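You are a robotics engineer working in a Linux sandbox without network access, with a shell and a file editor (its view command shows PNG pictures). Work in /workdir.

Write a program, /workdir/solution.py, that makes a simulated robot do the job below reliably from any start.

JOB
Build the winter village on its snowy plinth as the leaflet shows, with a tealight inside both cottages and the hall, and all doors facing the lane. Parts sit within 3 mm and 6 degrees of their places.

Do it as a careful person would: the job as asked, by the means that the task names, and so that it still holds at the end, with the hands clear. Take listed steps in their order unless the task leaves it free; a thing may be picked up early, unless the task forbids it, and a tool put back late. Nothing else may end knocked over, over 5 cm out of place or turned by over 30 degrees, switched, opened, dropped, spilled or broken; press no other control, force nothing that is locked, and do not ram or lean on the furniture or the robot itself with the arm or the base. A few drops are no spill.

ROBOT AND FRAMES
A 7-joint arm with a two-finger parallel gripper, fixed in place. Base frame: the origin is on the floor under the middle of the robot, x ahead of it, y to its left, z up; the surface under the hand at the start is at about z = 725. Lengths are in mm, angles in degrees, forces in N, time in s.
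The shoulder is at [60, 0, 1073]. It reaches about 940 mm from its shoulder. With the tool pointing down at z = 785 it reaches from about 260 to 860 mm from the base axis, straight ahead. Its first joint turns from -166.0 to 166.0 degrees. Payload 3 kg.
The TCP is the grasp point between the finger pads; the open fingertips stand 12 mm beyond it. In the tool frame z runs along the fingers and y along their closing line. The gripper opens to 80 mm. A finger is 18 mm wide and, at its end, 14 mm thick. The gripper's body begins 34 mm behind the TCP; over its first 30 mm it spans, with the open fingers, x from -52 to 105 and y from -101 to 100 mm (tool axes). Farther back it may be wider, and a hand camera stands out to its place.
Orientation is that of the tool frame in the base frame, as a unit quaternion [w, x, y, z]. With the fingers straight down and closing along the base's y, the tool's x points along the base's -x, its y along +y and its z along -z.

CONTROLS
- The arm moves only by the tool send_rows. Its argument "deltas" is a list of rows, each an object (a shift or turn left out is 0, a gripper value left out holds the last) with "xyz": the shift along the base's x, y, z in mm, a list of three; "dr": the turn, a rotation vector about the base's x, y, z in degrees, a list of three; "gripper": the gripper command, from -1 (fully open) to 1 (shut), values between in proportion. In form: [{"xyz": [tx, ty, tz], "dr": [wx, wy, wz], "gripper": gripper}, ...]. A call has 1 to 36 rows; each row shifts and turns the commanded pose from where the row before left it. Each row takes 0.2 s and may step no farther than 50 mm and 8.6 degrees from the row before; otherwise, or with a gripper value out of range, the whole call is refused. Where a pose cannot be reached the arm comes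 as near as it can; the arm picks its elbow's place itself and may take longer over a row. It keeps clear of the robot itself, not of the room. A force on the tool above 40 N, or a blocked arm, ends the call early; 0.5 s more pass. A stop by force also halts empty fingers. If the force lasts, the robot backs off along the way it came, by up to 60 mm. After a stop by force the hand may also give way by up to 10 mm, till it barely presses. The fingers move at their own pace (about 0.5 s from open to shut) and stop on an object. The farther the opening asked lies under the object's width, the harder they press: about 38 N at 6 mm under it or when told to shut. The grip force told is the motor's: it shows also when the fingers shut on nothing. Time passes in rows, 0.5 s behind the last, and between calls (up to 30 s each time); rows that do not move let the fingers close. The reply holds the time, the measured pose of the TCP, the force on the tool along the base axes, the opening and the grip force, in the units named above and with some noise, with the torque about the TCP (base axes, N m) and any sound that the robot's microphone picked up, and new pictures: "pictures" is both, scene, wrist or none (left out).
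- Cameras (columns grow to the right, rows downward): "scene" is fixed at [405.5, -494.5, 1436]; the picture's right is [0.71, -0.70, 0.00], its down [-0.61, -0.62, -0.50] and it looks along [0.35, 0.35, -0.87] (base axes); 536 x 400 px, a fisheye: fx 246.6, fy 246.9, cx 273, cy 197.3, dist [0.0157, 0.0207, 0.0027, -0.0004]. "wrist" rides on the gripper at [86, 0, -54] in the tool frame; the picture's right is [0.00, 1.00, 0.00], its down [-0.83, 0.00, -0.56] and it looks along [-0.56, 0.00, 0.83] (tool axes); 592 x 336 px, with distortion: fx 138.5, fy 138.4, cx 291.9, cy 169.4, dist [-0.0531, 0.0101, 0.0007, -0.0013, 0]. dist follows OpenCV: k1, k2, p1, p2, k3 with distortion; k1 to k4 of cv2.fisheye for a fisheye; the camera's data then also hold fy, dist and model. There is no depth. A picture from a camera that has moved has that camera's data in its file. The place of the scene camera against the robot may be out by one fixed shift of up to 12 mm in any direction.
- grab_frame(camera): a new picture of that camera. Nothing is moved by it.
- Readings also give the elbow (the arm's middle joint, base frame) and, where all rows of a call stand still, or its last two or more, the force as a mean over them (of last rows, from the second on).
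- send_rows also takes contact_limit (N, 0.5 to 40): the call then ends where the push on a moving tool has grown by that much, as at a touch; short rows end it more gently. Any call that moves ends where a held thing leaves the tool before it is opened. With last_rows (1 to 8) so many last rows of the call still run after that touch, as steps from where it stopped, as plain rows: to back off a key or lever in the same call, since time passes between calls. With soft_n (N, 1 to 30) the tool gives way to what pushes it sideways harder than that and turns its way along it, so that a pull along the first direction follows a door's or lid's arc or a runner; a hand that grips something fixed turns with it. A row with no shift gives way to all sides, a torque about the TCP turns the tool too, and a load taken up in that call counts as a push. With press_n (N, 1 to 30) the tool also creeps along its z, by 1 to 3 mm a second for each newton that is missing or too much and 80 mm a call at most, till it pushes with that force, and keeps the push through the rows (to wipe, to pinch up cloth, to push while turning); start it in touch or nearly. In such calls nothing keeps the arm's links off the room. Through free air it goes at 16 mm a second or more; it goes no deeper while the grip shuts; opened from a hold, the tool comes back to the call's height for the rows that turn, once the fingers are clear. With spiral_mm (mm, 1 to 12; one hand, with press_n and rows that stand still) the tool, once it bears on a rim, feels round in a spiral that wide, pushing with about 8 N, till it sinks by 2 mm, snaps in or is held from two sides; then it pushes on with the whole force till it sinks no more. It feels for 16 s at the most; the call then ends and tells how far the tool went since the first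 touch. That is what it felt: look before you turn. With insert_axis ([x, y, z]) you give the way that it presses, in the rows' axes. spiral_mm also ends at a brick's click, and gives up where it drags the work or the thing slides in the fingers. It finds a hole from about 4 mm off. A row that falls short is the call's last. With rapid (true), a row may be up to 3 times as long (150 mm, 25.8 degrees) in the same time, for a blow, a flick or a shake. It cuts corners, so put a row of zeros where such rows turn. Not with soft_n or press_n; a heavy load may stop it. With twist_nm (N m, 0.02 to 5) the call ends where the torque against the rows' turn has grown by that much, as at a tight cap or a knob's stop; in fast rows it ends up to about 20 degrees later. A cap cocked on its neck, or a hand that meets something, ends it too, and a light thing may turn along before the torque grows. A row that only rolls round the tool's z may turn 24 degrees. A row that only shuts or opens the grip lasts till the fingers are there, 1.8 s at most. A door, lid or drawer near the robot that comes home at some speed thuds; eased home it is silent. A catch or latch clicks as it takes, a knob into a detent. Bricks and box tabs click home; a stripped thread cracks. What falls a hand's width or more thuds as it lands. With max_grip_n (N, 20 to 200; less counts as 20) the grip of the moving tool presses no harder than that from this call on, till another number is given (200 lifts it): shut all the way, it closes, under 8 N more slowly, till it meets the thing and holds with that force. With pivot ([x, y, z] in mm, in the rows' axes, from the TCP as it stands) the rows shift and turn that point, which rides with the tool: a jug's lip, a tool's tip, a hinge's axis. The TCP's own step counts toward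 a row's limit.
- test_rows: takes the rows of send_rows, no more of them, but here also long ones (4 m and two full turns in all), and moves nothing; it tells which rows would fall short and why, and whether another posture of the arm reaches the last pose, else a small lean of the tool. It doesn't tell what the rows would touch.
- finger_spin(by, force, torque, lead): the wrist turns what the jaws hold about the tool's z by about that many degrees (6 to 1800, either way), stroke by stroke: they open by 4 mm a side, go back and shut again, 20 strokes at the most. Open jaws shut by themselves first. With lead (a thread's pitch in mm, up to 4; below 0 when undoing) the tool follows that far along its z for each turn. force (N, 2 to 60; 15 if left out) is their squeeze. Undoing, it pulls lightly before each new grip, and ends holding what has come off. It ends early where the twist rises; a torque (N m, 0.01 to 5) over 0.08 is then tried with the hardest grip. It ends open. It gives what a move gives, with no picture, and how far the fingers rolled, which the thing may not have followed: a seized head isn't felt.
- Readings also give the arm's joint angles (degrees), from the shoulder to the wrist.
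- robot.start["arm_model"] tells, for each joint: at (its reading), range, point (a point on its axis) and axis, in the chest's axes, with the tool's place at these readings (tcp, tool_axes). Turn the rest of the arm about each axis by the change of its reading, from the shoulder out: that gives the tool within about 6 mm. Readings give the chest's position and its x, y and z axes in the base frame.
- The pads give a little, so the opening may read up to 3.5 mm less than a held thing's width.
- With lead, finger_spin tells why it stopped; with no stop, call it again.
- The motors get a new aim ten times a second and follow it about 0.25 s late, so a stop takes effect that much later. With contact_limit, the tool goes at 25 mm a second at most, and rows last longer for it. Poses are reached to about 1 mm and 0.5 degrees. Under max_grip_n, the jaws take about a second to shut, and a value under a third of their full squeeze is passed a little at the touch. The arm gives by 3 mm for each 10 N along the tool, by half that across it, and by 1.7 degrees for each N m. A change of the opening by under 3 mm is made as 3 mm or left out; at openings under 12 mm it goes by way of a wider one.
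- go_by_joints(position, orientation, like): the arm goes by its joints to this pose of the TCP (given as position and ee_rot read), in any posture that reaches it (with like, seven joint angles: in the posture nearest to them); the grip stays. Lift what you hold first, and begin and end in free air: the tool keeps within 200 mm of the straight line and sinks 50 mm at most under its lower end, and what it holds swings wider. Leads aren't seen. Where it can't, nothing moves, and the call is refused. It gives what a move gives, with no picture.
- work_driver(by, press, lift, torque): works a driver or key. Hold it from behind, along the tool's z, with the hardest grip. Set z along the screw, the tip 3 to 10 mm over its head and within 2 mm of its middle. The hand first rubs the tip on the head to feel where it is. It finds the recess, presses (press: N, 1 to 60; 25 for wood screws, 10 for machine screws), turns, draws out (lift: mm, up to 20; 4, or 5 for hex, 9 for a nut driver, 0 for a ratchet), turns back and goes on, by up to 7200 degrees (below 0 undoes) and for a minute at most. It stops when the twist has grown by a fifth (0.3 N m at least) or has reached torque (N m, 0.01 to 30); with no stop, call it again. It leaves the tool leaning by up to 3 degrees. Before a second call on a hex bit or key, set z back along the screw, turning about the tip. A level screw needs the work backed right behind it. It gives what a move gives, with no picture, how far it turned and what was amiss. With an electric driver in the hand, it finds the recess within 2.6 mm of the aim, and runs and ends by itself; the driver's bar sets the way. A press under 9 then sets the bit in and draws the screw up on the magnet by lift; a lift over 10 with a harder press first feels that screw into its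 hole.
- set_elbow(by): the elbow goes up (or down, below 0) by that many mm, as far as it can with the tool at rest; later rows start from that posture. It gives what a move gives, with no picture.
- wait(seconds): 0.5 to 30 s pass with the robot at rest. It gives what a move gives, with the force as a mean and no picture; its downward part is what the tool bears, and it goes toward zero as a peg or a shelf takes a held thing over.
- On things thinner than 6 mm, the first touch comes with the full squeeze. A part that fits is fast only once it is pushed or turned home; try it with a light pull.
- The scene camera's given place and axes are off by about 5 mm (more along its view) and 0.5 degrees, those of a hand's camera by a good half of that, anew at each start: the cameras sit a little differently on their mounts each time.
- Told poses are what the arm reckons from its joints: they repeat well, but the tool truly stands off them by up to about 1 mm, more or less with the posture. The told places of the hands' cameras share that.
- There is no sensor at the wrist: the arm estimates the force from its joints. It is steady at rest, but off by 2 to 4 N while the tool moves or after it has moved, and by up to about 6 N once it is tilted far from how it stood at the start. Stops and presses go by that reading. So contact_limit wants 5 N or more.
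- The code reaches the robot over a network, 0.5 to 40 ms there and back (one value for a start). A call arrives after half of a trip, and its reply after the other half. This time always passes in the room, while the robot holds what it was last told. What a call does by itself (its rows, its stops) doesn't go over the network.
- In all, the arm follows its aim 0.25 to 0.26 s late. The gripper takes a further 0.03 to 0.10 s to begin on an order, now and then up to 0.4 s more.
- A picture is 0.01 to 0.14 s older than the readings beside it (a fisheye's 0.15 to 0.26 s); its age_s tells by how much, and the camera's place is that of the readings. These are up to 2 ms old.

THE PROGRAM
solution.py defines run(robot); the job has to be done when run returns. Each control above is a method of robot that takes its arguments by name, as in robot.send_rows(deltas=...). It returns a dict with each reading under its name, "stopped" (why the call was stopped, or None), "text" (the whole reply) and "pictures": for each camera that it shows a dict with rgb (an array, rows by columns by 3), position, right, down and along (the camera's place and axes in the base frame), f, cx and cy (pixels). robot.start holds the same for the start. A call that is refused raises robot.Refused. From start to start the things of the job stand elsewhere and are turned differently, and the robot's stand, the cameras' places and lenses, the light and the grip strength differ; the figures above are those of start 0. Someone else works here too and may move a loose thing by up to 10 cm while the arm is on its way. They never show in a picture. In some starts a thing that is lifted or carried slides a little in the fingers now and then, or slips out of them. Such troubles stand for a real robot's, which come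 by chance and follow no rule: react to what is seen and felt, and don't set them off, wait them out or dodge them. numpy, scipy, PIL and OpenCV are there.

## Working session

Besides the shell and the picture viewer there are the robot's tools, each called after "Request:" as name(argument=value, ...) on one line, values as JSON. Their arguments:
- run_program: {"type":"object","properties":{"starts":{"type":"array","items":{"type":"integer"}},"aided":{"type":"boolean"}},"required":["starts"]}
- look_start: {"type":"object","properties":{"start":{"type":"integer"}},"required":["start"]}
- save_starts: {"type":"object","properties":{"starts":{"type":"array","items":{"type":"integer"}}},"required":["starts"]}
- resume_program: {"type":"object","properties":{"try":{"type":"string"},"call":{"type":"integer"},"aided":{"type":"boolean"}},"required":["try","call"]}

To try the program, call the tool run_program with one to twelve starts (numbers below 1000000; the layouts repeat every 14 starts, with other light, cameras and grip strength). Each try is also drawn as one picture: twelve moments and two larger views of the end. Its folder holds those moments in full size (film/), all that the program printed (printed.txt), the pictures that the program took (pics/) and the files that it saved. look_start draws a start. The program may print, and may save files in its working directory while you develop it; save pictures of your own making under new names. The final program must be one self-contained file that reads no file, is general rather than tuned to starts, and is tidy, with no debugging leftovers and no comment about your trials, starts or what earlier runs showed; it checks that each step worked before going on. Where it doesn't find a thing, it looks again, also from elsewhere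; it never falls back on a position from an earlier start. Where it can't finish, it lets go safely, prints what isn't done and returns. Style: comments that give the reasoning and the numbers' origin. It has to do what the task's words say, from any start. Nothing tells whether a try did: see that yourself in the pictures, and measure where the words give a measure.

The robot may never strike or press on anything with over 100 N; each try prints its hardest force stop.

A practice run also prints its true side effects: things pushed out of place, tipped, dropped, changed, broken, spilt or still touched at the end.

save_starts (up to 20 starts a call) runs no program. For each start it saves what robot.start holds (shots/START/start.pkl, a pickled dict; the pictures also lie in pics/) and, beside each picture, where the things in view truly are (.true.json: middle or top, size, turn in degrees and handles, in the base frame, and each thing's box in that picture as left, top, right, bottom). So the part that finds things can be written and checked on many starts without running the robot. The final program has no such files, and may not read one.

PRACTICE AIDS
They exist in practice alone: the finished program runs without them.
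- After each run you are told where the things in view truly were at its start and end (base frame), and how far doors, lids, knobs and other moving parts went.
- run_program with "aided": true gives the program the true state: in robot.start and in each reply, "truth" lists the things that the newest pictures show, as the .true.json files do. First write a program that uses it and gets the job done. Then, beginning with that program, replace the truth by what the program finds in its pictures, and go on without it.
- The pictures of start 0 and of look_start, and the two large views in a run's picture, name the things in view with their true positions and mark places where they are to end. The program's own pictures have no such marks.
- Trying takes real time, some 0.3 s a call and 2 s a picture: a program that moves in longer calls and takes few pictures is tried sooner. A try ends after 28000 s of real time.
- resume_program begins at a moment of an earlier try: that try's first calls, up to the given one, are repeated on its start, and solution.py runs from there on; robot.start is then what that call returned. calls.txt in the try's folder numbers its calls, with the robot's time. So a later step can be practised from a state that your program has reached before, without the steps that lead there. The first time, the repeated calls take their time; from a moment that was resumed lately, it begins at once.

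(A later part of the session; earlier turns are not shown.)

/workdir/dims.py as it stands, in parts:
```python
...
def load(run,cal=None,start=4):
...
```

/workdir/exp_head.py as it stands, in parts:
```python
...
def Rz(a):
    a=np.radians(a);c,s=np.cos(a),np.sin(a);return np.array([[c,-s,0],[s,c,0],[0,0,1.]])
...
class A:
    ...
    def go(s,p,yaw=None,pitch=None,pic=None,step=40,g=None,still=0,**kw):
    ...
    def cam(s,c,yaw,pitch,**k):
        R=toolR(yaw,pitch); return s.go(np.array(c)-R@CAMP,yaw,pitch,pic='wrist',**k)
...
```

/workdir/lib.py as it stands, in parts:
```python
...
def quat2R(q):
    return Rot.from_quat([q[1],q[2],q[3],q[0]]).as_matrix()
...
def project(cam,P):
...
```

```bash
cd /workdir; cat lib.py exp_head.py kin.py dims.py solution.py
```

```text
import numpy as np, cv2, pickle, json
from scipy.spatial.transform import Rotation as Rot
def quat2R(q):
    return Rot.from_quat([q[1],q[2],q[3],q[0]]).as_matrix()
def Rz(a):
    a=np.radians(a);c,s=np.cos(a),np.sin(a);return np.array([[c,-s,0],[s,c,0],[0,0,1.]])
def Ry(a):
    a=np.radians(a);c,s=np.cos(a),np.sin(a);return np.array([[c,0,s],[0,1,0],[-s,0,c]])
DOWN=np.diag([-1.,1,-1])
def toolR(yaw,pitch=0):
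    return Rz(yaw)@Ry(-pitch)@DOWN
def project(cam,P):
    P=np.asarray(P,float); d=P-cam['position']
    x,y,z=d@cam['right'],d@cam['down'],d@cam['along']
    k=cam['dist']
    if cam['model']=='fisheye':
        r=np.hypot(x,y); th=np.arctan2(r,z); t2=th*th
        td=th*(1+k[0]*t2+k[1]*t2**2+k[2]*t2**3+k[3]*t2**4); s=td/np.maximum(r,1e-9)
        return np.stack([cam['cx']+cam['f']*x*s,cam['cy']+cam['fy']*y*s],-1)
    z=np.maximum(z,1e-3)
    x=x/z;y=y/z;r2=x*x+y*y;f=1+k[0]*r2+k[1]*r2**2+k[4]*r2**3
    xd=x*f+2*k[2]*x*y+k[3]*(r2+2*x*x); yd=y*f+k[2]*(r2+2*y*y)+2*k[3]*x*y
    return np.stack([cam['cx']+cam['f']*xd,cam['cy']+cam['fy']*yd],-1)
def rays(cam,uv):
    uv=np.asarray(uv,np.float64).reshape(-1,1,2)
    K=np.array([[cam['f'],0,cam['cx']],[0,cam['fy'],cam['cy']],[0,0,1]])
    if cam['model']=='fisheye':
        n=cv2.fisheye.undistortPoints(uv,K,np.array(cam['dist'],float))
    else:
        n=cv2.undistortPointsIter(uv,K,np.array(cam['dist'],float),None,None,(3,50,1e-9))
    n=n.reshape(-1,2)
    d=n[:,:1]*cam['right']+n[:,1:]*cam['down']+cam['along']
    return d/np.linalg.norm(d,axis=1,keepdims=True)
def onplane(cam,uv,z):
    d=rays(cam,uv); t=(z-cam['position'][2])/d[:,2]
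    return cam['position']+d*t[:,None]
def ortho(cam,O,ex,ey,w,h,res):
    u,v=np.meshgrid(np.arange(w)*res,np.arange(h)*res)
    P=np.asarray(O)+u[...,None]*np.asarray(ex)+v[...,None]*np.asarray(ey)
    m=project(cam,P).astype(np.float32)
    return cv2.remap(cam['rgb'],m[...,0],m[...,1],cv2.INTER_CUBIC)
import numpy as np, cv2, pickle, json, time
from scipy.spatial.transform import Rotation as Rot
np.set_printoptions(suppress=True,precision=2,linewidth=200)
def quat2R(q):
    return Rot.from_quat([q[1],q[2],q[3],q[0]]).as_matrix()
def Rz(a):
    a=np.radians(a);c,s=np.cos(a),np.sin(a);return np.array([[c,-s,0],[s,c,0],[0,0,1.]])
def Ry(a):
    a=np.radians(a);c,s=np.cos(a),np.sin(a);return np.array([[c,0,s],[0,1,0],[-s,0,c]])
DOWN=np.diag([-1.,1,-1])
def toolR(yaw,pitch=0):
    return Rz(yaw)@Ry(-pitch)@DOWN
CAMP=np.array([86.,0,-54])
class A:
    def __init__(s,robot):
        s.r=robot; s.last=robot.start; s.p=np.array(s.last['position']); s.R=quat2R(s.last['ee_rot']); s.log=[]; s.yaw=0; s.pitch=0
    def go(s,p,yaw=None,pitch=None,pic=None,step=40,g=None,still=0,**kw):
        p=np.array(p,float)
        yaw=s.yaw if yaw is None else yaw; pitch=s.pitch if pitch is None else pitch
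        d=p-s.p
        n=int(max(1,np.ceil(np.linalg.norm(d)/step),np.ceil(np.hypot(yaw-s.yaw,pitch-s.pitch)/8)))
        rows=[];R=s.R
        for i in range(1,n+1):
            R2=toolR(s.yaw+(yaw-s.yaw)*i/n,s.pitch+(pitch-s.pitch)*i/n)
            rows.append({'xyz':(d/n).tolist(),'dr':Rot.from_matrix(R2@R.T).as_rotvec(degrees=True).tolist()}); R=R2
        if g is not None: rows[0]['gripper']=g
        rows+= [{}]*(still if still else 2 if pic else 0)
        while rows:
            k=dict(kw)
            if pic and len(rows)<=36: k['pictures']=pic
            r=s.r.send_rows(deltas=rows[:36],**k); rows=rows[36:]
        s.p=p;s.R=R;s.last=r;s.yaw=yaw;s.pitch=pitch
        print('go',p.round(1),yaw,np.array(r['position'])-p,Rot.from_matrix(quat2R(r['ee_rot'])@R.T).as_rotvec(degrees=True),r['stopped'],r['wrist_force'],r['finger_gap'],r['joint angles'])
        if r['stopped'] or 'out of reach' in r['text']:
            print('SHORT',r['text']); s.p=np.array(r['position']); s.R=quat2R(r['ee_rot'])
        if pic: s.log.append(r)
        return r
    def cam(s,c,yaw,pitch,**k):
        R=toolR(yaw,pitch); return s.go(np.array(c)-R@CAMP,yaw,pitch,pic='wrist',**k)
    def elbow(s):
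        r=s.r.set_elbow(by=300); print('elbow',np.array(r['position'])-s.p,r['joint angles'],r['t']-s.last['t'],r['text'].split('\n')[-5:]); s.last=r
    def save(s,name='log.pkl'):
        pickle.dump(s.log,open(name,'wb'))
class Kinematics:
    def __init__(self, start):
        m = start['arm_model']
        chest, axes = np.array(start['chest position']), np.array(start['chest axes'])
        self.q0 = np.array(m['at'])
        self.low, self.high = np.array(m['range']).T
        self.points = chest + np.array(m['point']) @ axes
        self.axes = np.array(m['axis']) @ axes
        self.tcp = chest + np.array(m['tcp']) @ axes
        self.tool = (np.array(m['tool_axes']) @ axes).T

    def forward(self, q):
        turns = Rot.from_rotvec(self.axes * np.radians(q - self.q0)[:, None]).as_matrix()
        R, t, points, axes = np.eye(3), np.zeros(3), [], []
        for turn, point, axis in zip(turns, self.points, self.axes):
            points.append(R @ point + t)
            axes.append(R @ axis)
            t = t + R @ (point - turn @ point)
            R = R @ turn
        return R @ self.tcp + t, R @ self.tool, np.array(points), np.array(axes)

    def solve(self, p, R, q, relax=0.0, steps=30):
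        q = np.array(q, float)
        for _ in range(steps):
            at, turned, points, axes = self.forward(q)
            miss = np.r_[(p - at) / 300, Rot.from_matrix(R @ turned.T).as_rotvec()]
            J = np.vstack([np.cross(axes, at - points).T / 300, axes.T])
            inverse = J.T @ np.linalg.inv(J @ J.T + 1e-3 * np.eye(6))
            pull = np.array([0, 0, -relax * np.radians(q[2]), 0, 0, 0, 0])
            step = np.degrees(inverse @ miss + pull - inverse @ (J @ pull))
            q = np.clip(q + step * min(1, 25 / (np.abs(step).max() + 1e-9)), self.low + 3, self.high - 3)
            if np.abs(step).max() < .2:
                break
        return q if np.abs(miss).max() < .005 else None
import sys,pickle,glob
for f in ['00_head','10_geometry']: exec(open(f'/workdir/src/{f}.py').read())
CAMERA_PLACE=(86,0,-54)
def hand_outline(gap):
    S=[(None,box(60,202,-100,-35))]
    for s in (-1,1):
        g=gap/2
        S.append((None,box(18,14,-10,12,y=s*(g+7))))
        S.append((None,np.vstack([rectangle(18,12,-9,y=s*(g+9)),rectangle(22,24,-35,y=s*(g+18))])))
    return Shape(S,spacing=50)
exec(open('/workdir/src/30_view.py').read())
from scipy.optimize import least_squares
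np.set_printoptions(suppress=True,precision=2,linewidth=200)
def load(run,cal=None,start=4):
    st=pickle.load(open(f'/workdir/shots/{start}/start.pkl','rb')); st.setdefault('pictures',st)
    cam=Camera(st)
    if cal is not None: cam.mount=nudge(cam.told_mount,cal)
    L=pickle.load(open(f'/workdir/runs/{run}/log.pkl','rb'))
    V=[]
    for r in L:
        if 'position' in r: v=View(cam,r); v.tag=r.get('tag'); V.append(v)
    return V
def draw(v,shape,pose,size=70,k=4,found=None):
    eye=carry(invert(pose),v.pose[:3,3]); e=shape.seen_edges(eye); P=carry(pose,e[:,:3]); P=P[v.shows(P)]
    c=v.project(carry(pose,[[0,0,shape.height/2]]))[0].astype(int); c=np.clip(c,size,[592-size,336-size])
    im=(v.rgb[c[1]-size:c[1]+size,c[0]-size:c[0]+size,::-1]**.8*255).clip(0,255).astype(np.uint8)
    im=cv2.resize(im,None,fx=k,fy=k,interpolation=cv2.INTER_CUBIC)
    for p in v.project(P): cv2.circle(im,tuple((((p-c+size+.5)*k-.5)*16).astype(int)),12,(255,0,255),-1,cv2.LINE_AA,4)
    return im[::-1,::-1].copy()
def tile(ims,n,name):
    ims=list(ims)
    while len(ims)%n: ims.append(ims[0]*0)
    cv2.imwrite(f'/workdir/v/{name}.png',np.vstack([np.hstack(ims[i:i+n]) for i in range(0,len(ims),n)]))
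def fitdims(make,d0,V,pose,sig=2.0,reaches=(3,2,1.5,1.2,1.2),free=(0,1,5),cal=False,zsig=None):
    d=np.array(d0,float); d0=d.copy()
    for reach in reaches:
        sh=make(*d); rows=[];rs=[];ws=[]
        for v in V:
            eye=carry(invert(pose),v.pose[:3,3]); e=sh.seen_edges(eye); e=e[v.shows(carry(pose,e[:,:3]))]
            P=carry(pose,e[:,:3]); q,n,c=v.find_edges(P,e[:,3:6]@pose[:3,:3].T,reach)
            r=((q-v.project(P))*n).sum(1); J=[]
            for k in free:
                s=np.zeros(6);s[k]=.05; J.append(((v.project(carry(nudge(pose,s),e[:,:3]))-v.project(P))*n).sum(1)/.05)
            if cal:
                for k in range(6):
                    s=np.zeros(6);s[k]=.05; m=v.camera.mount; p0=v.project(P); v.camera.mount=nudge(m,s); J.append(((v.project(P)-p0)*n).sum(1)/.05); v.camera.mount=m
            rows.append((v,e,n,P,J)); rs.append(r); ws.append(np.clip(c/.08,0,1)**2)
        from scipy.spatial import cKDTree
        for k in range(len(d)):
            d2=d.copy(); d2[k]+=.02; s2=make(*d2); tr=cKDTree(np.c_[s2.edges[:,:3],np.abs(s2.edges[:,3:6])*3])
            for v,e,n,P,J in rows:
                e2=s2.edges[tr.query(np.c_[e[:,:3],np.abs(e[:,3:6])*3])[1]]; dd=e2[:,:3]-e[:,:3]; dd-=e[:,3:6]*(dd*e[:,3:6]).sum(1)[:,None]
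                dd[np.linalg.norm(dd,axis=1)>.1]=0
                J.append(((v.project(carry(pose,e[:,:3]+dd))-v.project(P))*n).sum(1)/.02)
        J=np.vstack([np.array(x[4]).T for x in rows]); r=np.concatenate(rs); w0=np.concatenate(ws)
        m=J.shape[1]-len(d); pr=np.r_[np.full(m,1e-4),np.full(len(d),1/sig**2)]; x0=np.r_[np.zeros(m),d0-d]; x=np.zeros(J.shape[1])
        for i in range(10):
            w=w0/(1+((r-J@x)/(reach/4))**2)/.5**2
            H=(J.T*w)@J+np.diag(pr); x=np.linalg.solve(H,(J.T*w)@r+pr*x0)
        s=np.zeros(6); s[list(free)]=x[:len(free)]; pose=nudge(pose,s); d=d+x[m:]
        if cal: V[0].camera.mount=nudge(V[0].camera.mount,x[len(free):m])
    print('n',len(r),'mad',np.median(np.abs(r-J@x)[w0>.5])*1.48,'pose',pose[:3,3],round(yaw_of(pose),2),'\n dims',d,'\n sd  ',np.sqrt(np.diag(np.linalg.inv(H)))[m:])
    return make(*d),pose,d
import numpy as np, cv2, pickle, json, time
from scipy.spatial.transform import Rotation as Rot
np.set_printoptions(suppress=True,precision=2,linewidth=200)
def quat2R(q):
    return Rot.from_quat([q[1],q[2],q[3],q[0]]).as_matrix()
def Rz(a):
    a=np.radians(a);c,s=np.cos(a),np.sin(a);return np.array([[c,-s,0],[s,c,0],[0,0,1.]])
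def Ry(a):
    a=np.radians(a);c,s=np.cos(a),np.sin(a);return np.array([[c,0,s],[0,1,0],[-s,0,c]])
DOWN=np.diag([-1.,1,-1])
def toolR(yaw,pitch=0):
    return Rz(yaw)@Ry(-pitch)@DOWN
CAMP=np.array([86.,0,-54])
class A:
    def __init__(s,robot):
        s.r=robot; s.last=robot.start; s.p=np.array(s.last['position']); s.R=quat2R(s.last['ee_rot']); s.log=[]; s.yaw=0; s.pitch=0
    def go(s,p,yaw=None,pitch=None,pic=None,step=40,g=None,still=0,**kw):
        p=np.array(p,float)
        yaw=s.yaw if yaw is None else yaw; pitch=s.pitch if pitch is None else pitch
        d=p-s.p
        n=int(max(1,np.ceil(np.linalg.norm(d)/step),np.ceil(np.hypot(yaw-s.yaw,pitch-s.pitch)/8)))
        rows=[];R=s.R
        for i in range(1,n+1):
            R2=toolR(s.yaw+(yaw-s.yaw)*i/n,s.pitch+(pitch-s.pitch)*i/n)
            rows.append({'xyz':(d/n).tolist(),'dr':Rot.from_matrix(R2@R.T).as_rotvec(degrees=True).tolist()}); R=R2
        if g is not None: rows[0]['gripper']=g
        rows+= [{}]*(still if still else 2 if pic else 0)
        while rows:
            k=dict(kw)
            if pic and len(rows)<=36: k['pictures']=pic
            r=s.r.send_rows(deltas=rows[:36],**k); rows=rows[36:]
        s.p=p;s.R=R;s.last=r;s.yaw=yaw;s.pitch=pitch
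        print('go',p.round(1),yaw,np.array(r['position'])-p,Rot.from_matrix(quat2R(r['ee_rot'])@R.T).as_rotvec(degrees=True),r['stopped'],r['wrist_force'],r['finger_gap'],r['joint angles'])
        if r['stopped'] or 'out of reach' in r['text']:
            print('SHORT',r['text']); s.p=np.array(r['position']); s.R=quat2R(r['ee_rot'])
        if pic: s.log.append(r)
        return r
    def cam(s,c,yaw,pitch,**k):
        R=toolR(yaw,pitch); return s.go(np.array(c)-R@CAMP,yaw,pitch,pic='wrist',**k)
    def elbow(s):
        r=s.r.set_elbow(by=300); print('elbow',np.array(r['position'])-s.p,r['joint angles'],r['t']-s.last['t'],r['text'].split('\n')[-5:]); s.last=r
    def save(s,name='log.pkl'):
        pickle.dump(s.log,open(name,'wb'))
class Kinematics:
    def __init__(self, start):
        m = start['arm_model']
        chest, axes = np.array(start['chest position']), np.array(start['chest axes'])
        self.q0 = np.array(m['at'])
        self.low, self.high = np.array(m['range']).T
        self.points = chest + np.array(m['point']) @ axes
        self.axes = np.array(m['axis']) @ axes
        self.tcp = chest + np.array(m['tcp']) @ axes
        self.tool = (np.array(m['tool_axes']) @ axes).T

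    def forward(self, q):
        turns = Rot.from_rotvec(self.axes * np.radians(q - self.q0)[:, None]).as_matrix()
        R, t, points, axes = np.eye(3), np.zeros(3), [], []
        for turn, point, axis in zip(turns, self.points, self.axes):
            points.append(R @ point + t)
            axes.append(R @ axis)
            t = t + R @ (point - turn @ point)
            R = R @ turn
        return R @ self.tcp + t, R @ self.tool, np.array(points), np.array(axes)

    def solve(self, p, R, q, relax=0.0, steps=30):
        q = np.array(q, float)
        for _ in range(steps):
            at, turned, points, axes = self.forward(q)
            miss = np.r_[(p - at) / 300, Rot.from_matrix(R @ turned.T).as_rotvec()]
            J = np.vstack([np.cross(axes, at - points).T / 300, axes.T])
            inverse = J.T @ np.linalg.inv(J @ J.T + 1e-3 * np.eye(6))
            pull = np.array([0, 0, -relax * np.radians(q[2]), 0, 0, 0, 0])
            step = np.degrees(inverse @ miss + pull - inverse @ (J @ pull))
            q = np.clip(q + step * min(1, 25 / (np.abs(step).max() + 1e-9)), self.low + 3, self.high - 3)
            if np.abs(step).max() < .2:
                break
        return q if np.abs(miss).max() < .005 else None
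def run(robot):
    a=A(robot)
    c=robot.start['pictures']['scene']; print(c['position'],c['along'])
    a.go([400,-470,1060])
    for yaw in (-90,-45,0,45,90,130):
        a.go([400,-470,1060],yaw,0,pic='scene')
    a.go([420,-470,1130],0,0,pic='scene')
    a.go([420,-470,1130],90,0,pic='scene')
    a.go([400,-470,1100],90,30,pic='scene')
    a.go([400,-470,1100],-90,30,pic='scene')
    a.save()
```

```bash
cd /workdir; cat > h1.py <<'E'
from lib import *
L=pickle.load(open('runs/009_start9/log.pkl','rb'))
ims=[]
for r in L:
    c=r['pictures']['scene']; im=c['rgb'][...,::-1].copy()
    R=quat2R(r['ee_rot']);p=np.array(r['position'])
    uv=project(c,p+R@np.array([0,0,-80.]))
    u,v=np.clip(uv.astype(int),[130,130],[536-130,400-130])
    ims.append(cv2.resize(im[v-130:v+130,u-130:u+130],None,fx=1.5,fy=1.5,interpolation=cv2.INTER_CUBIC))
    print(p,r['joint angles'],c['position'])
while len(ims)%4: ims.append(ims[0]*0)
cv2.imwrite('v/hand.png',np.vstack([np.hstack(ims[i:i+4]) for i in range(0,len(ims),4)]))
E
python h1.py
```

```text
[ 400.9 -469.8 1060.5] [18.1, 25.8, -80.5, 111.3, 27.8, 66.6, 16.8] [ 231.4 -497.3 1279.2]
[ 400.5 -470.2 1060.8] [12.4, 17.3, -71.7, 111.8, 18.1, 63.8, -21.8] [ 231.4 -497.3 1279.2]
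[ 401.  -469.7 1060.3] [6.2, 13.0, -63.8, 112.2, 13.2, 62.5, -63.4] [ 231.4 -497.3 1279.2]
[ 400.3 -469.7 1060.1] [-0.5, 10.6, -56.3, 112.4, 9.8, 62.1, -105.9] [ 231.4 -497.3 1279.2]
[ 400.4 -469.4 1060.2] [-6.1, 9.1, -50.1, 112.5, 7.8, 61.7, -149.6] [ 231.4 -497.3 1279.2]
[ 400.1 -470.  1060.2] [-10.5, 8.6, -45.5, 112.3, 6.9, 61.8, -188.9] [ 231.4 -497.3 1279.2]
[ 421.  -469.7 1129.9] [4.6, 11.7, -61.8, 102.1, 10.9, 72.8, -59.8] [ 231.4 -497.3 1279.2]
[ 420.7 -469.8 1130.1] [-5.7, 8.7, -49.7, 102.4, 6.7, 72.0, -146.9] [ 231.4 -497.3 1279.2]
[ 400.8 -470.  1099.8] [-24.8, 29.0, -46.2, 81.3, 30.5, 106.9, -161.2] [ 231.4 -497.3 1279.2]
[ 400.9 -469.9 1100.1] [-29.2, -5.5, -21.5, 127.5, -34.3, 38.4, 62.5] [ 231.4 -497.3 1279.2]
```

View /workdir/v/hand.png

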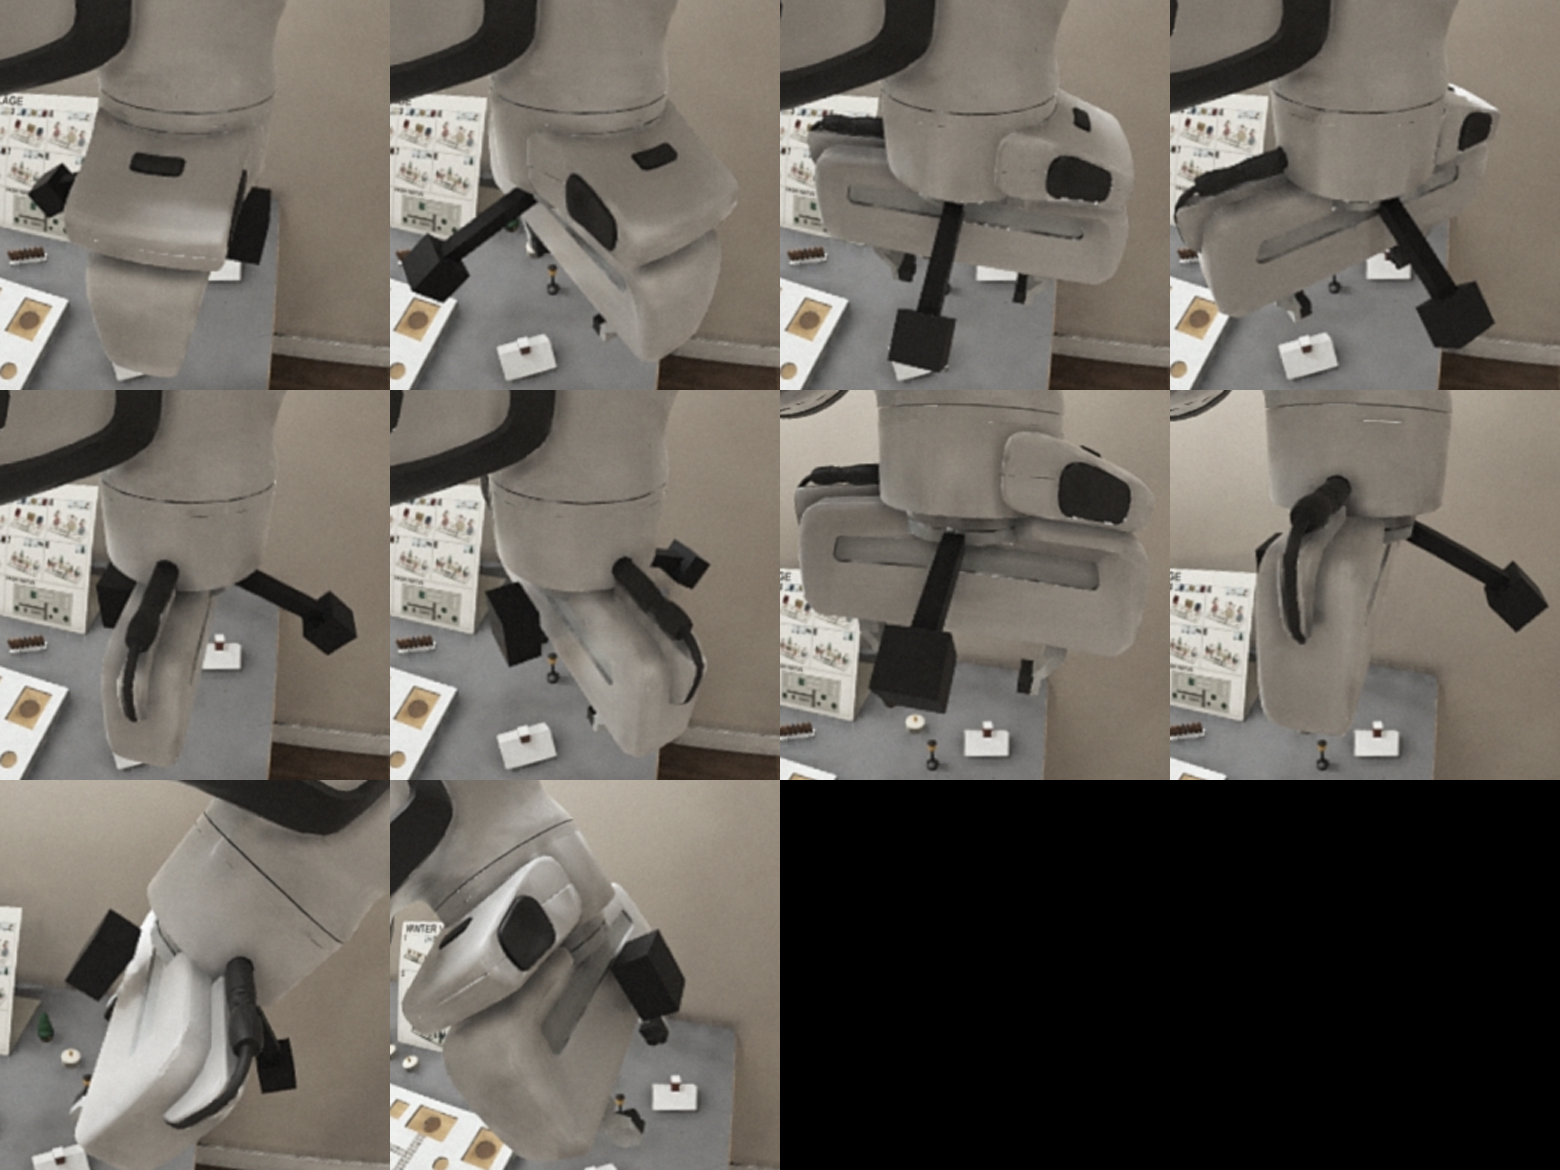

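```bash
cd /workdir; cat > h1.py <<'E'
from lib import *
import itertools
L=pickle.load(open('runs/009_start9/log.pkl','rb'))
def bx(x0,x1,y0,y1,z0,z1): return np.array(list(itertools.product((x0,x1),(y0,y1),(z0,z1))),float)
cube=bx(-13,13,-13,13,-26,0); Rc=np.c_[[-.83,0,-.56],[0,1,0],[-.56,0,.83]]; cube=cube@Rc.T+[86,0,-54]
B=[bx(-22,22,-101,101,-100,-35),cube,bx(-52,-29,-21,21,-95,-50),bx(-9,9,40,54,-10,12),bx(-9,9,-54,-40,-10,12)]
ims=[]
K=2.6
for i in (0,2,4,6,7,8):
    r=L[i]
    c=r['pictures']['scene']; im=(255*(c['rgb'][...,::-1]/255)**.6).astype(np.uint8)
    R=quat2R(r['ee_rot']);p=np.array(r['position'])
    uv=project(c,p+R@np.array([0,0,-60.]))
    u,v=np.clip(uv.astype(int),[120,120],[536-120,400-120])
    im=cv2.resize(im[v-120:v+120,u-120:u+120],None,fx=K,fy=K,interpolation=cv2.INTER_CUBIC)
    for b in B:
        for a1,a2 in itertools.combinations(range(8),2):
            if bin(a1^a2).count('1')==1:
                P=p+(b[a1]+np.linspace(0,1,8)[:,None]*(b[a2]-b[a1]))@R.T
                q=(project(c,P)-[u-120,v-120])*K
                cv2.polylines(im,[q.astype(np.int32)],False,(0,255,0),1,cv2.LINE_AA)
    ims.append(im)
cv2.imwrite('v/hand.png',np.vstack([np.hstack(ims[i:i+3]) for i in range(0,len(ims),3)]))
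E
python h1.py
```

```text
(no output)
```

View /workdir/v/hand.png

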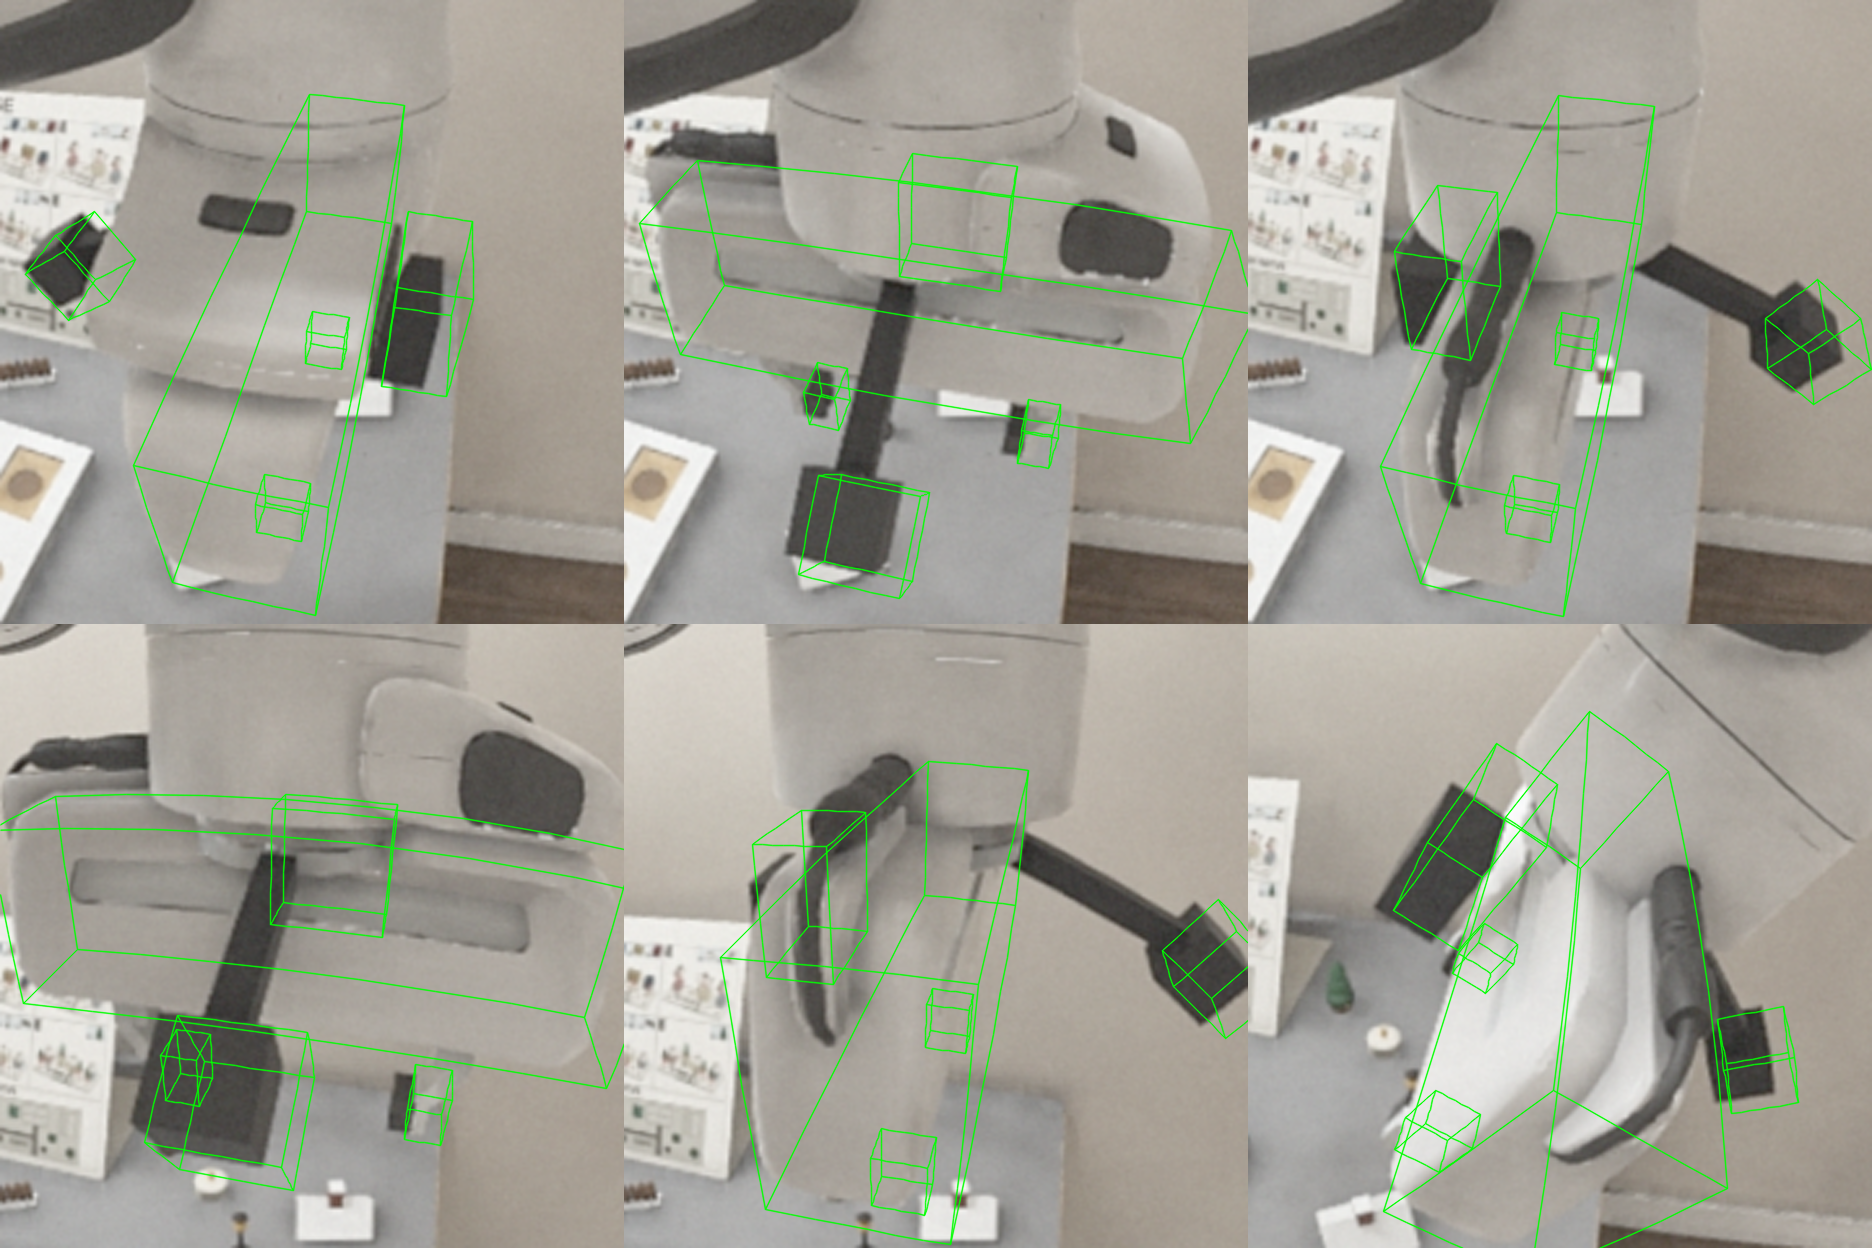

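```bash
cd /workdir; cat shots/4/pics/*scene*.true.json | python -c "
import json,sys
d=json.load(sys.stdin)
for t in (d if isinstance(d,list) else d.get('things',d)): print(t)"; cat d1.py d2.py; python - <<'E'
from lib import *
L=pickle.load(open('runs/004_start4/log.pkl','rb'))[:12:2]+pickle.load(open('runs/005_start18/log.pkl','rb'))[::3]
ims=[r['pictures']['wrist']['rgb'][::-1,::-1,::-1] for r in L][:12]
while len(ims)%3: ims.append(ims[0]*0)
cv2.imwrite('v/a.png',np.vstack([np.hstack(ims[i:i+3]) for i in range(0,len(ims),3)]))
E
```

```text
{'name': 'snowy plinth', 'centre': [511.0, -100.0, 736.0], 'size': [440.0, 200.0, 22.0], 'yaw': -90.0, 'tilt': 0, 'foot_top_z': [725.0, 747.0], 'box': [52, 265, 199, 367]}
{'name': 'battery tealight', 'centre': [688.0, -105.0, 743.0], 'size': [38.0, 38.0, 36.0], 'yaw': 36.0, 'tilt': 0, 'foot_top_z': [725.0, 761.0], 'box': [131, 267, 143, 279]}
{'name': 'red cottage', 'centre': [528.0, -398.0, 756.0], 'size': [58.0, 76.0, 62.0], 'yaw': -58.0, 'tilt': 0, 'foot_top_z': [725.0, 787.0], 'box': [195, 281, 226, 317]}
{'name': 'short snowy roof', 'centre': [739.0, -398.0, 754.0], 'size': [64.0, 82.0, 59.0], 'yaw': 158.0, 'tilt': 0, 'foot_top_z': [725.0, 784.0], 'box': [197, 246, 223, 265]}
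{'name': 'battery tealight', 'centre': [670.0, -31.0, 743.0], 'size': [38.0, 38.0, 36.0], 'yaw': 10.0, 'tilt': 0, 'foot_top_z': [725.0, 761.0], 'box': [114, 272, 125, 284]}
{'name': 'cream church hall', 'centre': [353.0, 286.0, 756.0], 'size': [100.0, 58.0, 62.0], 'yaw': -82.0, 'tilt': 0, 'foot_top_z': [725.0, 787.0], 'box': [-4, 319, 52, 374]}
{'name': 'long snowy roof', 'centre': [757.0, 248.0, 755.0], 'size': [106.0, 64.0, 61.0], 'yaw': 60.0, 'tilt': 0, 'foot_top_z': [725.0, 786.0], 'box': [58, 253, 83, 275]}
{'name': 'battery tealight', 'centre': [664.0, -261.0, 743.0], 'size': [38.0, 38.0, 36.0], 'yaw': 118.0, 'tilt': 0, 'foot_top_z': [725.0, 761.0], 'box': [169, 269, 180, 281]}
{'name': 'blue cottage', 'centre': [675.0, 69.0, 756.0], 'size': [58.0, 76.0, 62.0], 'yaw': -180.0, 'tilt': 0, 'foot_top_z': [725.0, 787.0], 'box': [81, 260, 110, 288]}
{'name': 'short snowy roof', 'centre': [368.0, -510.0, 754.0], 'size': [64.0, 82.0, 59.0], 'yaw': 138.0, 'tilt': 0, 'foot_top_z': [725.0, 784.0], 'box': [235, 327, 271, 358]}
{'name': 'cream church tower', 'centre': [359.0, 1.0, 769.0], 'size': [42.0, 42.0, 88.0], 'yaw': -119.0, 'tilt': 0, 'foot_top_z': [725.0, 813.0], 'box': [68, 331, 106, 366]}
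{'name': 'brown belfry', 'centre': [530.0, 270.0, 744.0], 'size': [38.0, 38.0, 39.0], 'yaw': 4.0, 'tilt': 0, 'foot_top_z': [725.0, 764.0], 'box': [35, 296, 55, 316]}
{'name': 'teal spire', 'centre': [485.0, 333.0, 756.0], 'size': [41.0, 41.0, 62.0], 'yaw': 92.0, 'tilt': 0, 'foot_top_z': [725.0, 787.0], 'box': [21, 307, 41, 327]}
{'name': 'green wooden fir', 'centre': [431.0, -380.0, 762.0], 'size': [36.0, 36.0, 75.0], 'yaw': 24.0, 'tilt': 0, 'foot_top_z': [725.0, 800.0], 'box': [200, 318, 215, 335]}
{'name': 'green wooden fir', 'centre': [639.0, -452.0, 762.0], 'size': [36.0, 36.0, 75.0], 'yaw': 144.0, 'tilt': 0, 'foot_top_z': [725.0, 800.0], 'box': [220, 263, 230, 280]}
{'name': 'green wooden fir', 'centre': [557.0, -502.0, 762.0], 'size': [36.0, 36.0, 75.0], 'yaw': -150.0, 'tilt': 0, 'foot_top_z': [725.0, 800.0], 'box': [236, 280, 247, 296]}
exec(open('dims.py').read())
def plinth(g=1.6,T=39.6,dep=6,W=440,D=200):
    rims=[rectangle(w+g,d+g,22,x,y) for x,y,w,d in [(-165,40,58,76),(168,40,58,76),(34,50,100,58),(-62,50,42,42),(-35,-62,80,18)]]
    rims+=[ring(d+g,22,x,y) for x,y,d in [(-190,-62,30),(108,-20,30),(185,-62,30),(-118,-62,24),(75,-68,24)]]
    s=Shape([('white',box(W,D,0,22))],rims,4)
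    t=Shape([('white',box(440,200,0,22))],[ring(T,22-dep,x,y) for x,y in [(-165,40),(168,40),(34,50)]],400)
    s.edges=np.vstack([s.edges[s.edges[:,2]>21.9],t.edges[(t.edges[:,2]>12)&(t.edges[:,2]<20)]]); s.hides=lambda p,e,g:np.zeros(len(p),bool)
    return s
V=load('006_start4',np.array([3,-4.6,-3,0,0,0.]))[:19]
import time;t=time.time()
sh,pose,d=fitdims(plinth,[1.6,39.6,6,440,200],V,frame([510.5,-100,725],-90),reaches=(4,3,2,1.5,1.2),free=(0,1,2,5),cal=True)
print(step_between(V[0].camera.told_mount,V[0].camera.mount),time.time()-t)
exec(open('dims.py').read())
CAL=np.array([2.6,-4.73,-3.21,0.11,-0.04,0.16]); Z=725.4
V=load('004_start4',CAL)[:12]+load('008_start4',CAL)
by=lambda *n:[v for v in V if v.tag[0] in n]
ims=[]
def show(sh,pose,Vs):
    for v in Vs[:4]: ims.append(draw(v,sh,pose,60,4))
def walls(w,d,h,t): return Shape([('c',box(w,d,0,h))],[rectangle(w-2*t,d-2*t,h)])
sh,p,d=fitdims(walls,[100,58,62,4],by('hall'),frame([353,286,Z],-82))
sh,p,d=fitdims(walls,[58,76,62,4],by('blue'),frame([675,69,Z],180))
def belfry(w,z0,h,s,sp): return Shape([('c',box(w,w,z0,h)),('c',box(sp,sp,0,z0+1))],[rectangle(s,s,h)])
sh,p,d=fitdims(belfry,[38,5,39,27,27],by('belfry'),frame([530,270,Z],4)); show(sh,p,by('belfry')[1:3])
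def spire(w,z0,z1,top,tw,b,bz): return Shape([('c',np.vstack([box(w,w,z0,z1),rectangle(tw,tw,top)])),('a',lathe((b*.4,bz-b*.46),(b*.85,bz-b*.26),(b,bz),(b*.85,bz+b*.26),(b*.4,bz+b*.46)))])
sh,p,d=fitdims(spire,[41,5,12,57,2,5,59.5],by('spire')+by('belfry')[-1:],frame([485,333,Z],92)); show(sh,p,by('spire')[:1]+by('belfry')[-1:])
def lamp(f,z0,z1,post,l,z2,z3,cap,z4): return Shape([('k',lathe((f,0),(f,z0),(post+1,z1))),('k',lathe((post,z0),(post,z2+1))),('a',lathe((l,z2),(l,z3))),('k',lathe((cap,z3),(cap,z3+.6),(1,z4)))])
sh,p,d=fitdims(lamp,[24,6,10,5,15,54,67,17,76],by('lamp')+by('hall')[2:],frame([378,392,Z],0)); show(sh,p,by('lamp')[:2])
def tea(D,h,f,top): return Shape([('w',lathe((D,0),(D,h))),('a',lathe((f*.7,h),(f,h+6),(1,top)))])
sh,p,d=fitdims(tea,[38,19,7,36],by('tea'),frame([664,-261,Z],0)); show(sh,p,by('tea'))
def fir(f,fh,a0,a1,a2,a3,a4,b0,b1,b2,b3,b4,c0,c1,c2,top):
    return Shape([('b',lathe((f,0),(f,fh))),('g',lathe((a0,a1),(a0,a2),(a3,a4))),('g',lathe((b0,b1),(b0,b2),(b3,b4))),('g',lathe((c0,c1),(c0,c2),(1.5,top)))])
sh,p,d=fitdims(fir,[30,8,36,11,19,18,31,28,31,38,14,51,20,51,57,75],by('fir'),frame([431,-380,Z],0)); show(sh,p,by('fir'))
def roof(L,W,z0,zr,t,c,top,inset,ax):
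    S=[('w',prism([(0,zr),(0,zr-t),(s*W/2,z0),(s*W/2,z0+t)],L,ax)) for s in (-1,1)]
    return Shape([('w',prism([(0,zr),(-W/2,z0),(W/2,z0),(-W/2,z0+t),(W/2,z0+t)],L,ax)),('r',box(c,c,zr-10,top-2)),('w',box(c+inset,c+inset,top-2,top))])
sh,p,d=fitdims(lambda *a:roof(*a,'y'),[82,64,5,39,2,16,59,.5],by('roof'),frame([368,-510,Z],138)); show(sh,p,by('roof'))
sh,p,d=fitdims(lambda *a:roof(*a,'x'),[106,64,5,41,2,16,61,.5],by('long'),frame([757,248,Z],60)); show(sh,p,by('long'))
def fence(L,W,h,pitch,pw,t,z1,z2):
    return Shape([('w',box(L,W,0,h))]+[('b',prism([(-pw/2,h),(pw/2,h),(-pw/2,z1),(pw/2,z1),(0,z2)],t,'y')+[k*pitch,0,0]) for k in range(-3,4)])
sh,p,d=fitdims(fence,[80,18,6,11.5,8,3,33,38],by('fence'),frame([547,-614,Z],34)); show(sh,p,by('fence'))
tile(ims[:12],4,'a');tile(ims[12:],4,'b')
```

View /workdir/v/a.png

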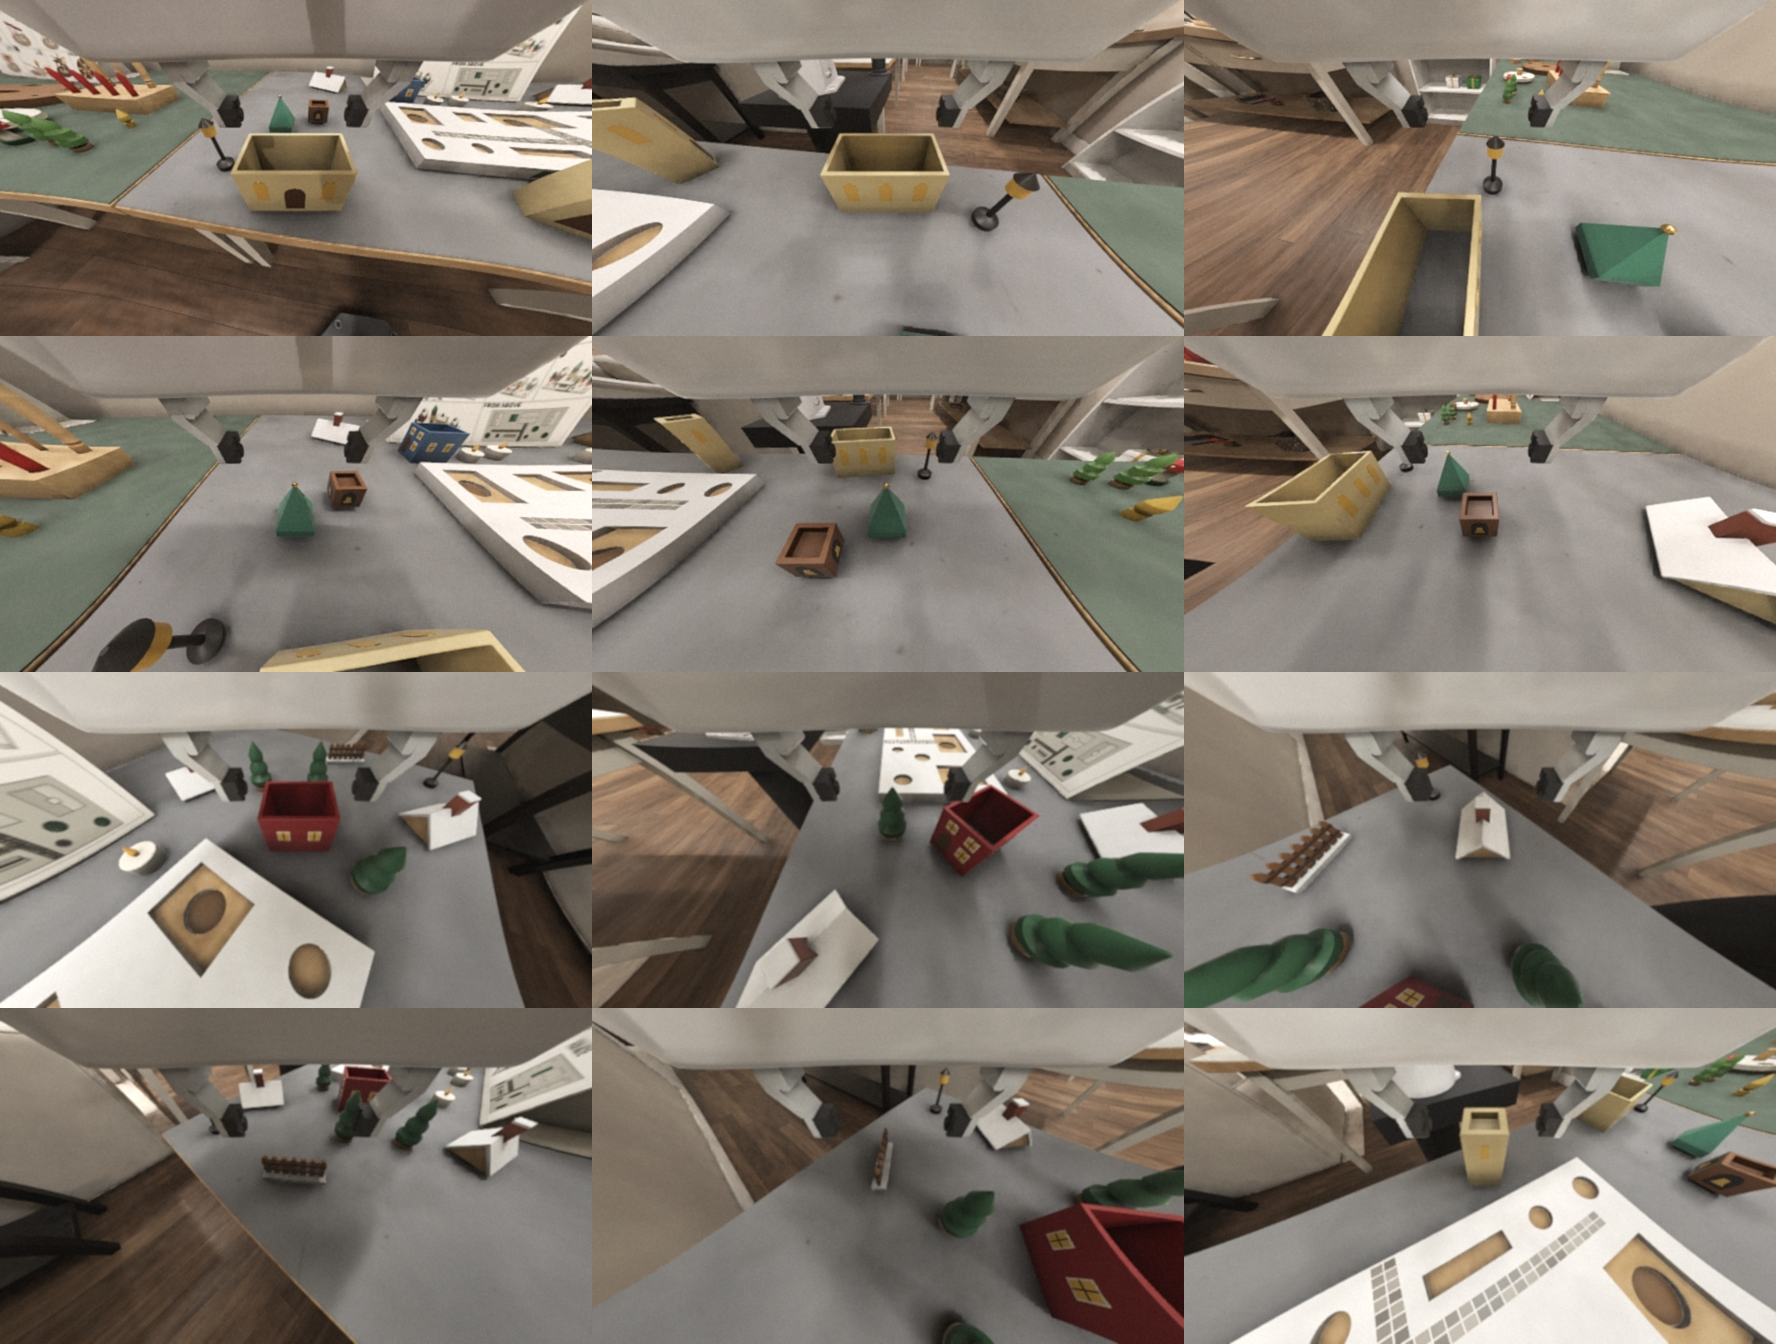

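```bash
cd /workdir; cp exp_head.py solution.py; cat >> solution.py <<'E'
def run(robot):
    a=A(robot)
    S=np.array([60,0,0.])
    def pol(az,r,z): return S+Rz(az)@[r,0,z]
    p0=np.array(robot.start['position']); az0=np.degrees(np.arctan2(p0[1],p0[0]-60)); print('az0',az0,p0)
    a.go(p0+[0,0,40])
    azs=[95,65,35,5,-25,-55]
    if az0<20: azs=azs[::-1]
    # swing round to the first azimuth
    for az in np.linspace(az0,azs[0],4)[1:]: a.go(pol(az,480,1050),az*abs((az-az0)/(azs[0]-az0+1e-9)),0)
    for az in azs: a.go(pol(az,400,1050),az,34,pic='wrist')
    for az in azs[::-1]: a.go(pol(az-10,660,1050),az-10,34,pic='wrist')
    pl=[t for r in a.log for t in r['truth'] if t['name']=='snowy plinth'][0]
    c=np.array(pl['centre']); n=Rz(pl['yaw'])@[0,1,0]
    if n@(c-S)<0: n=-n
    yaw=np.degrees(np.arctan2(n[1],n[0]))
    q=c+n*40; a.go([q[0],q[1],1050],yaw,34,pic='wrist')
    q=c+n*60; a.cam([q[0],q[1],1000],yaw,85)
    q=c+n*130; a.cam([q[0],q[1],950],yaw,90)
    q=c+n*40; a.go([q[0],q[1],1050],yaw,34)
    pickle.dump((robot.start,a.log),open('log.pkl','wb'))
E
```

```text
(no output)
```

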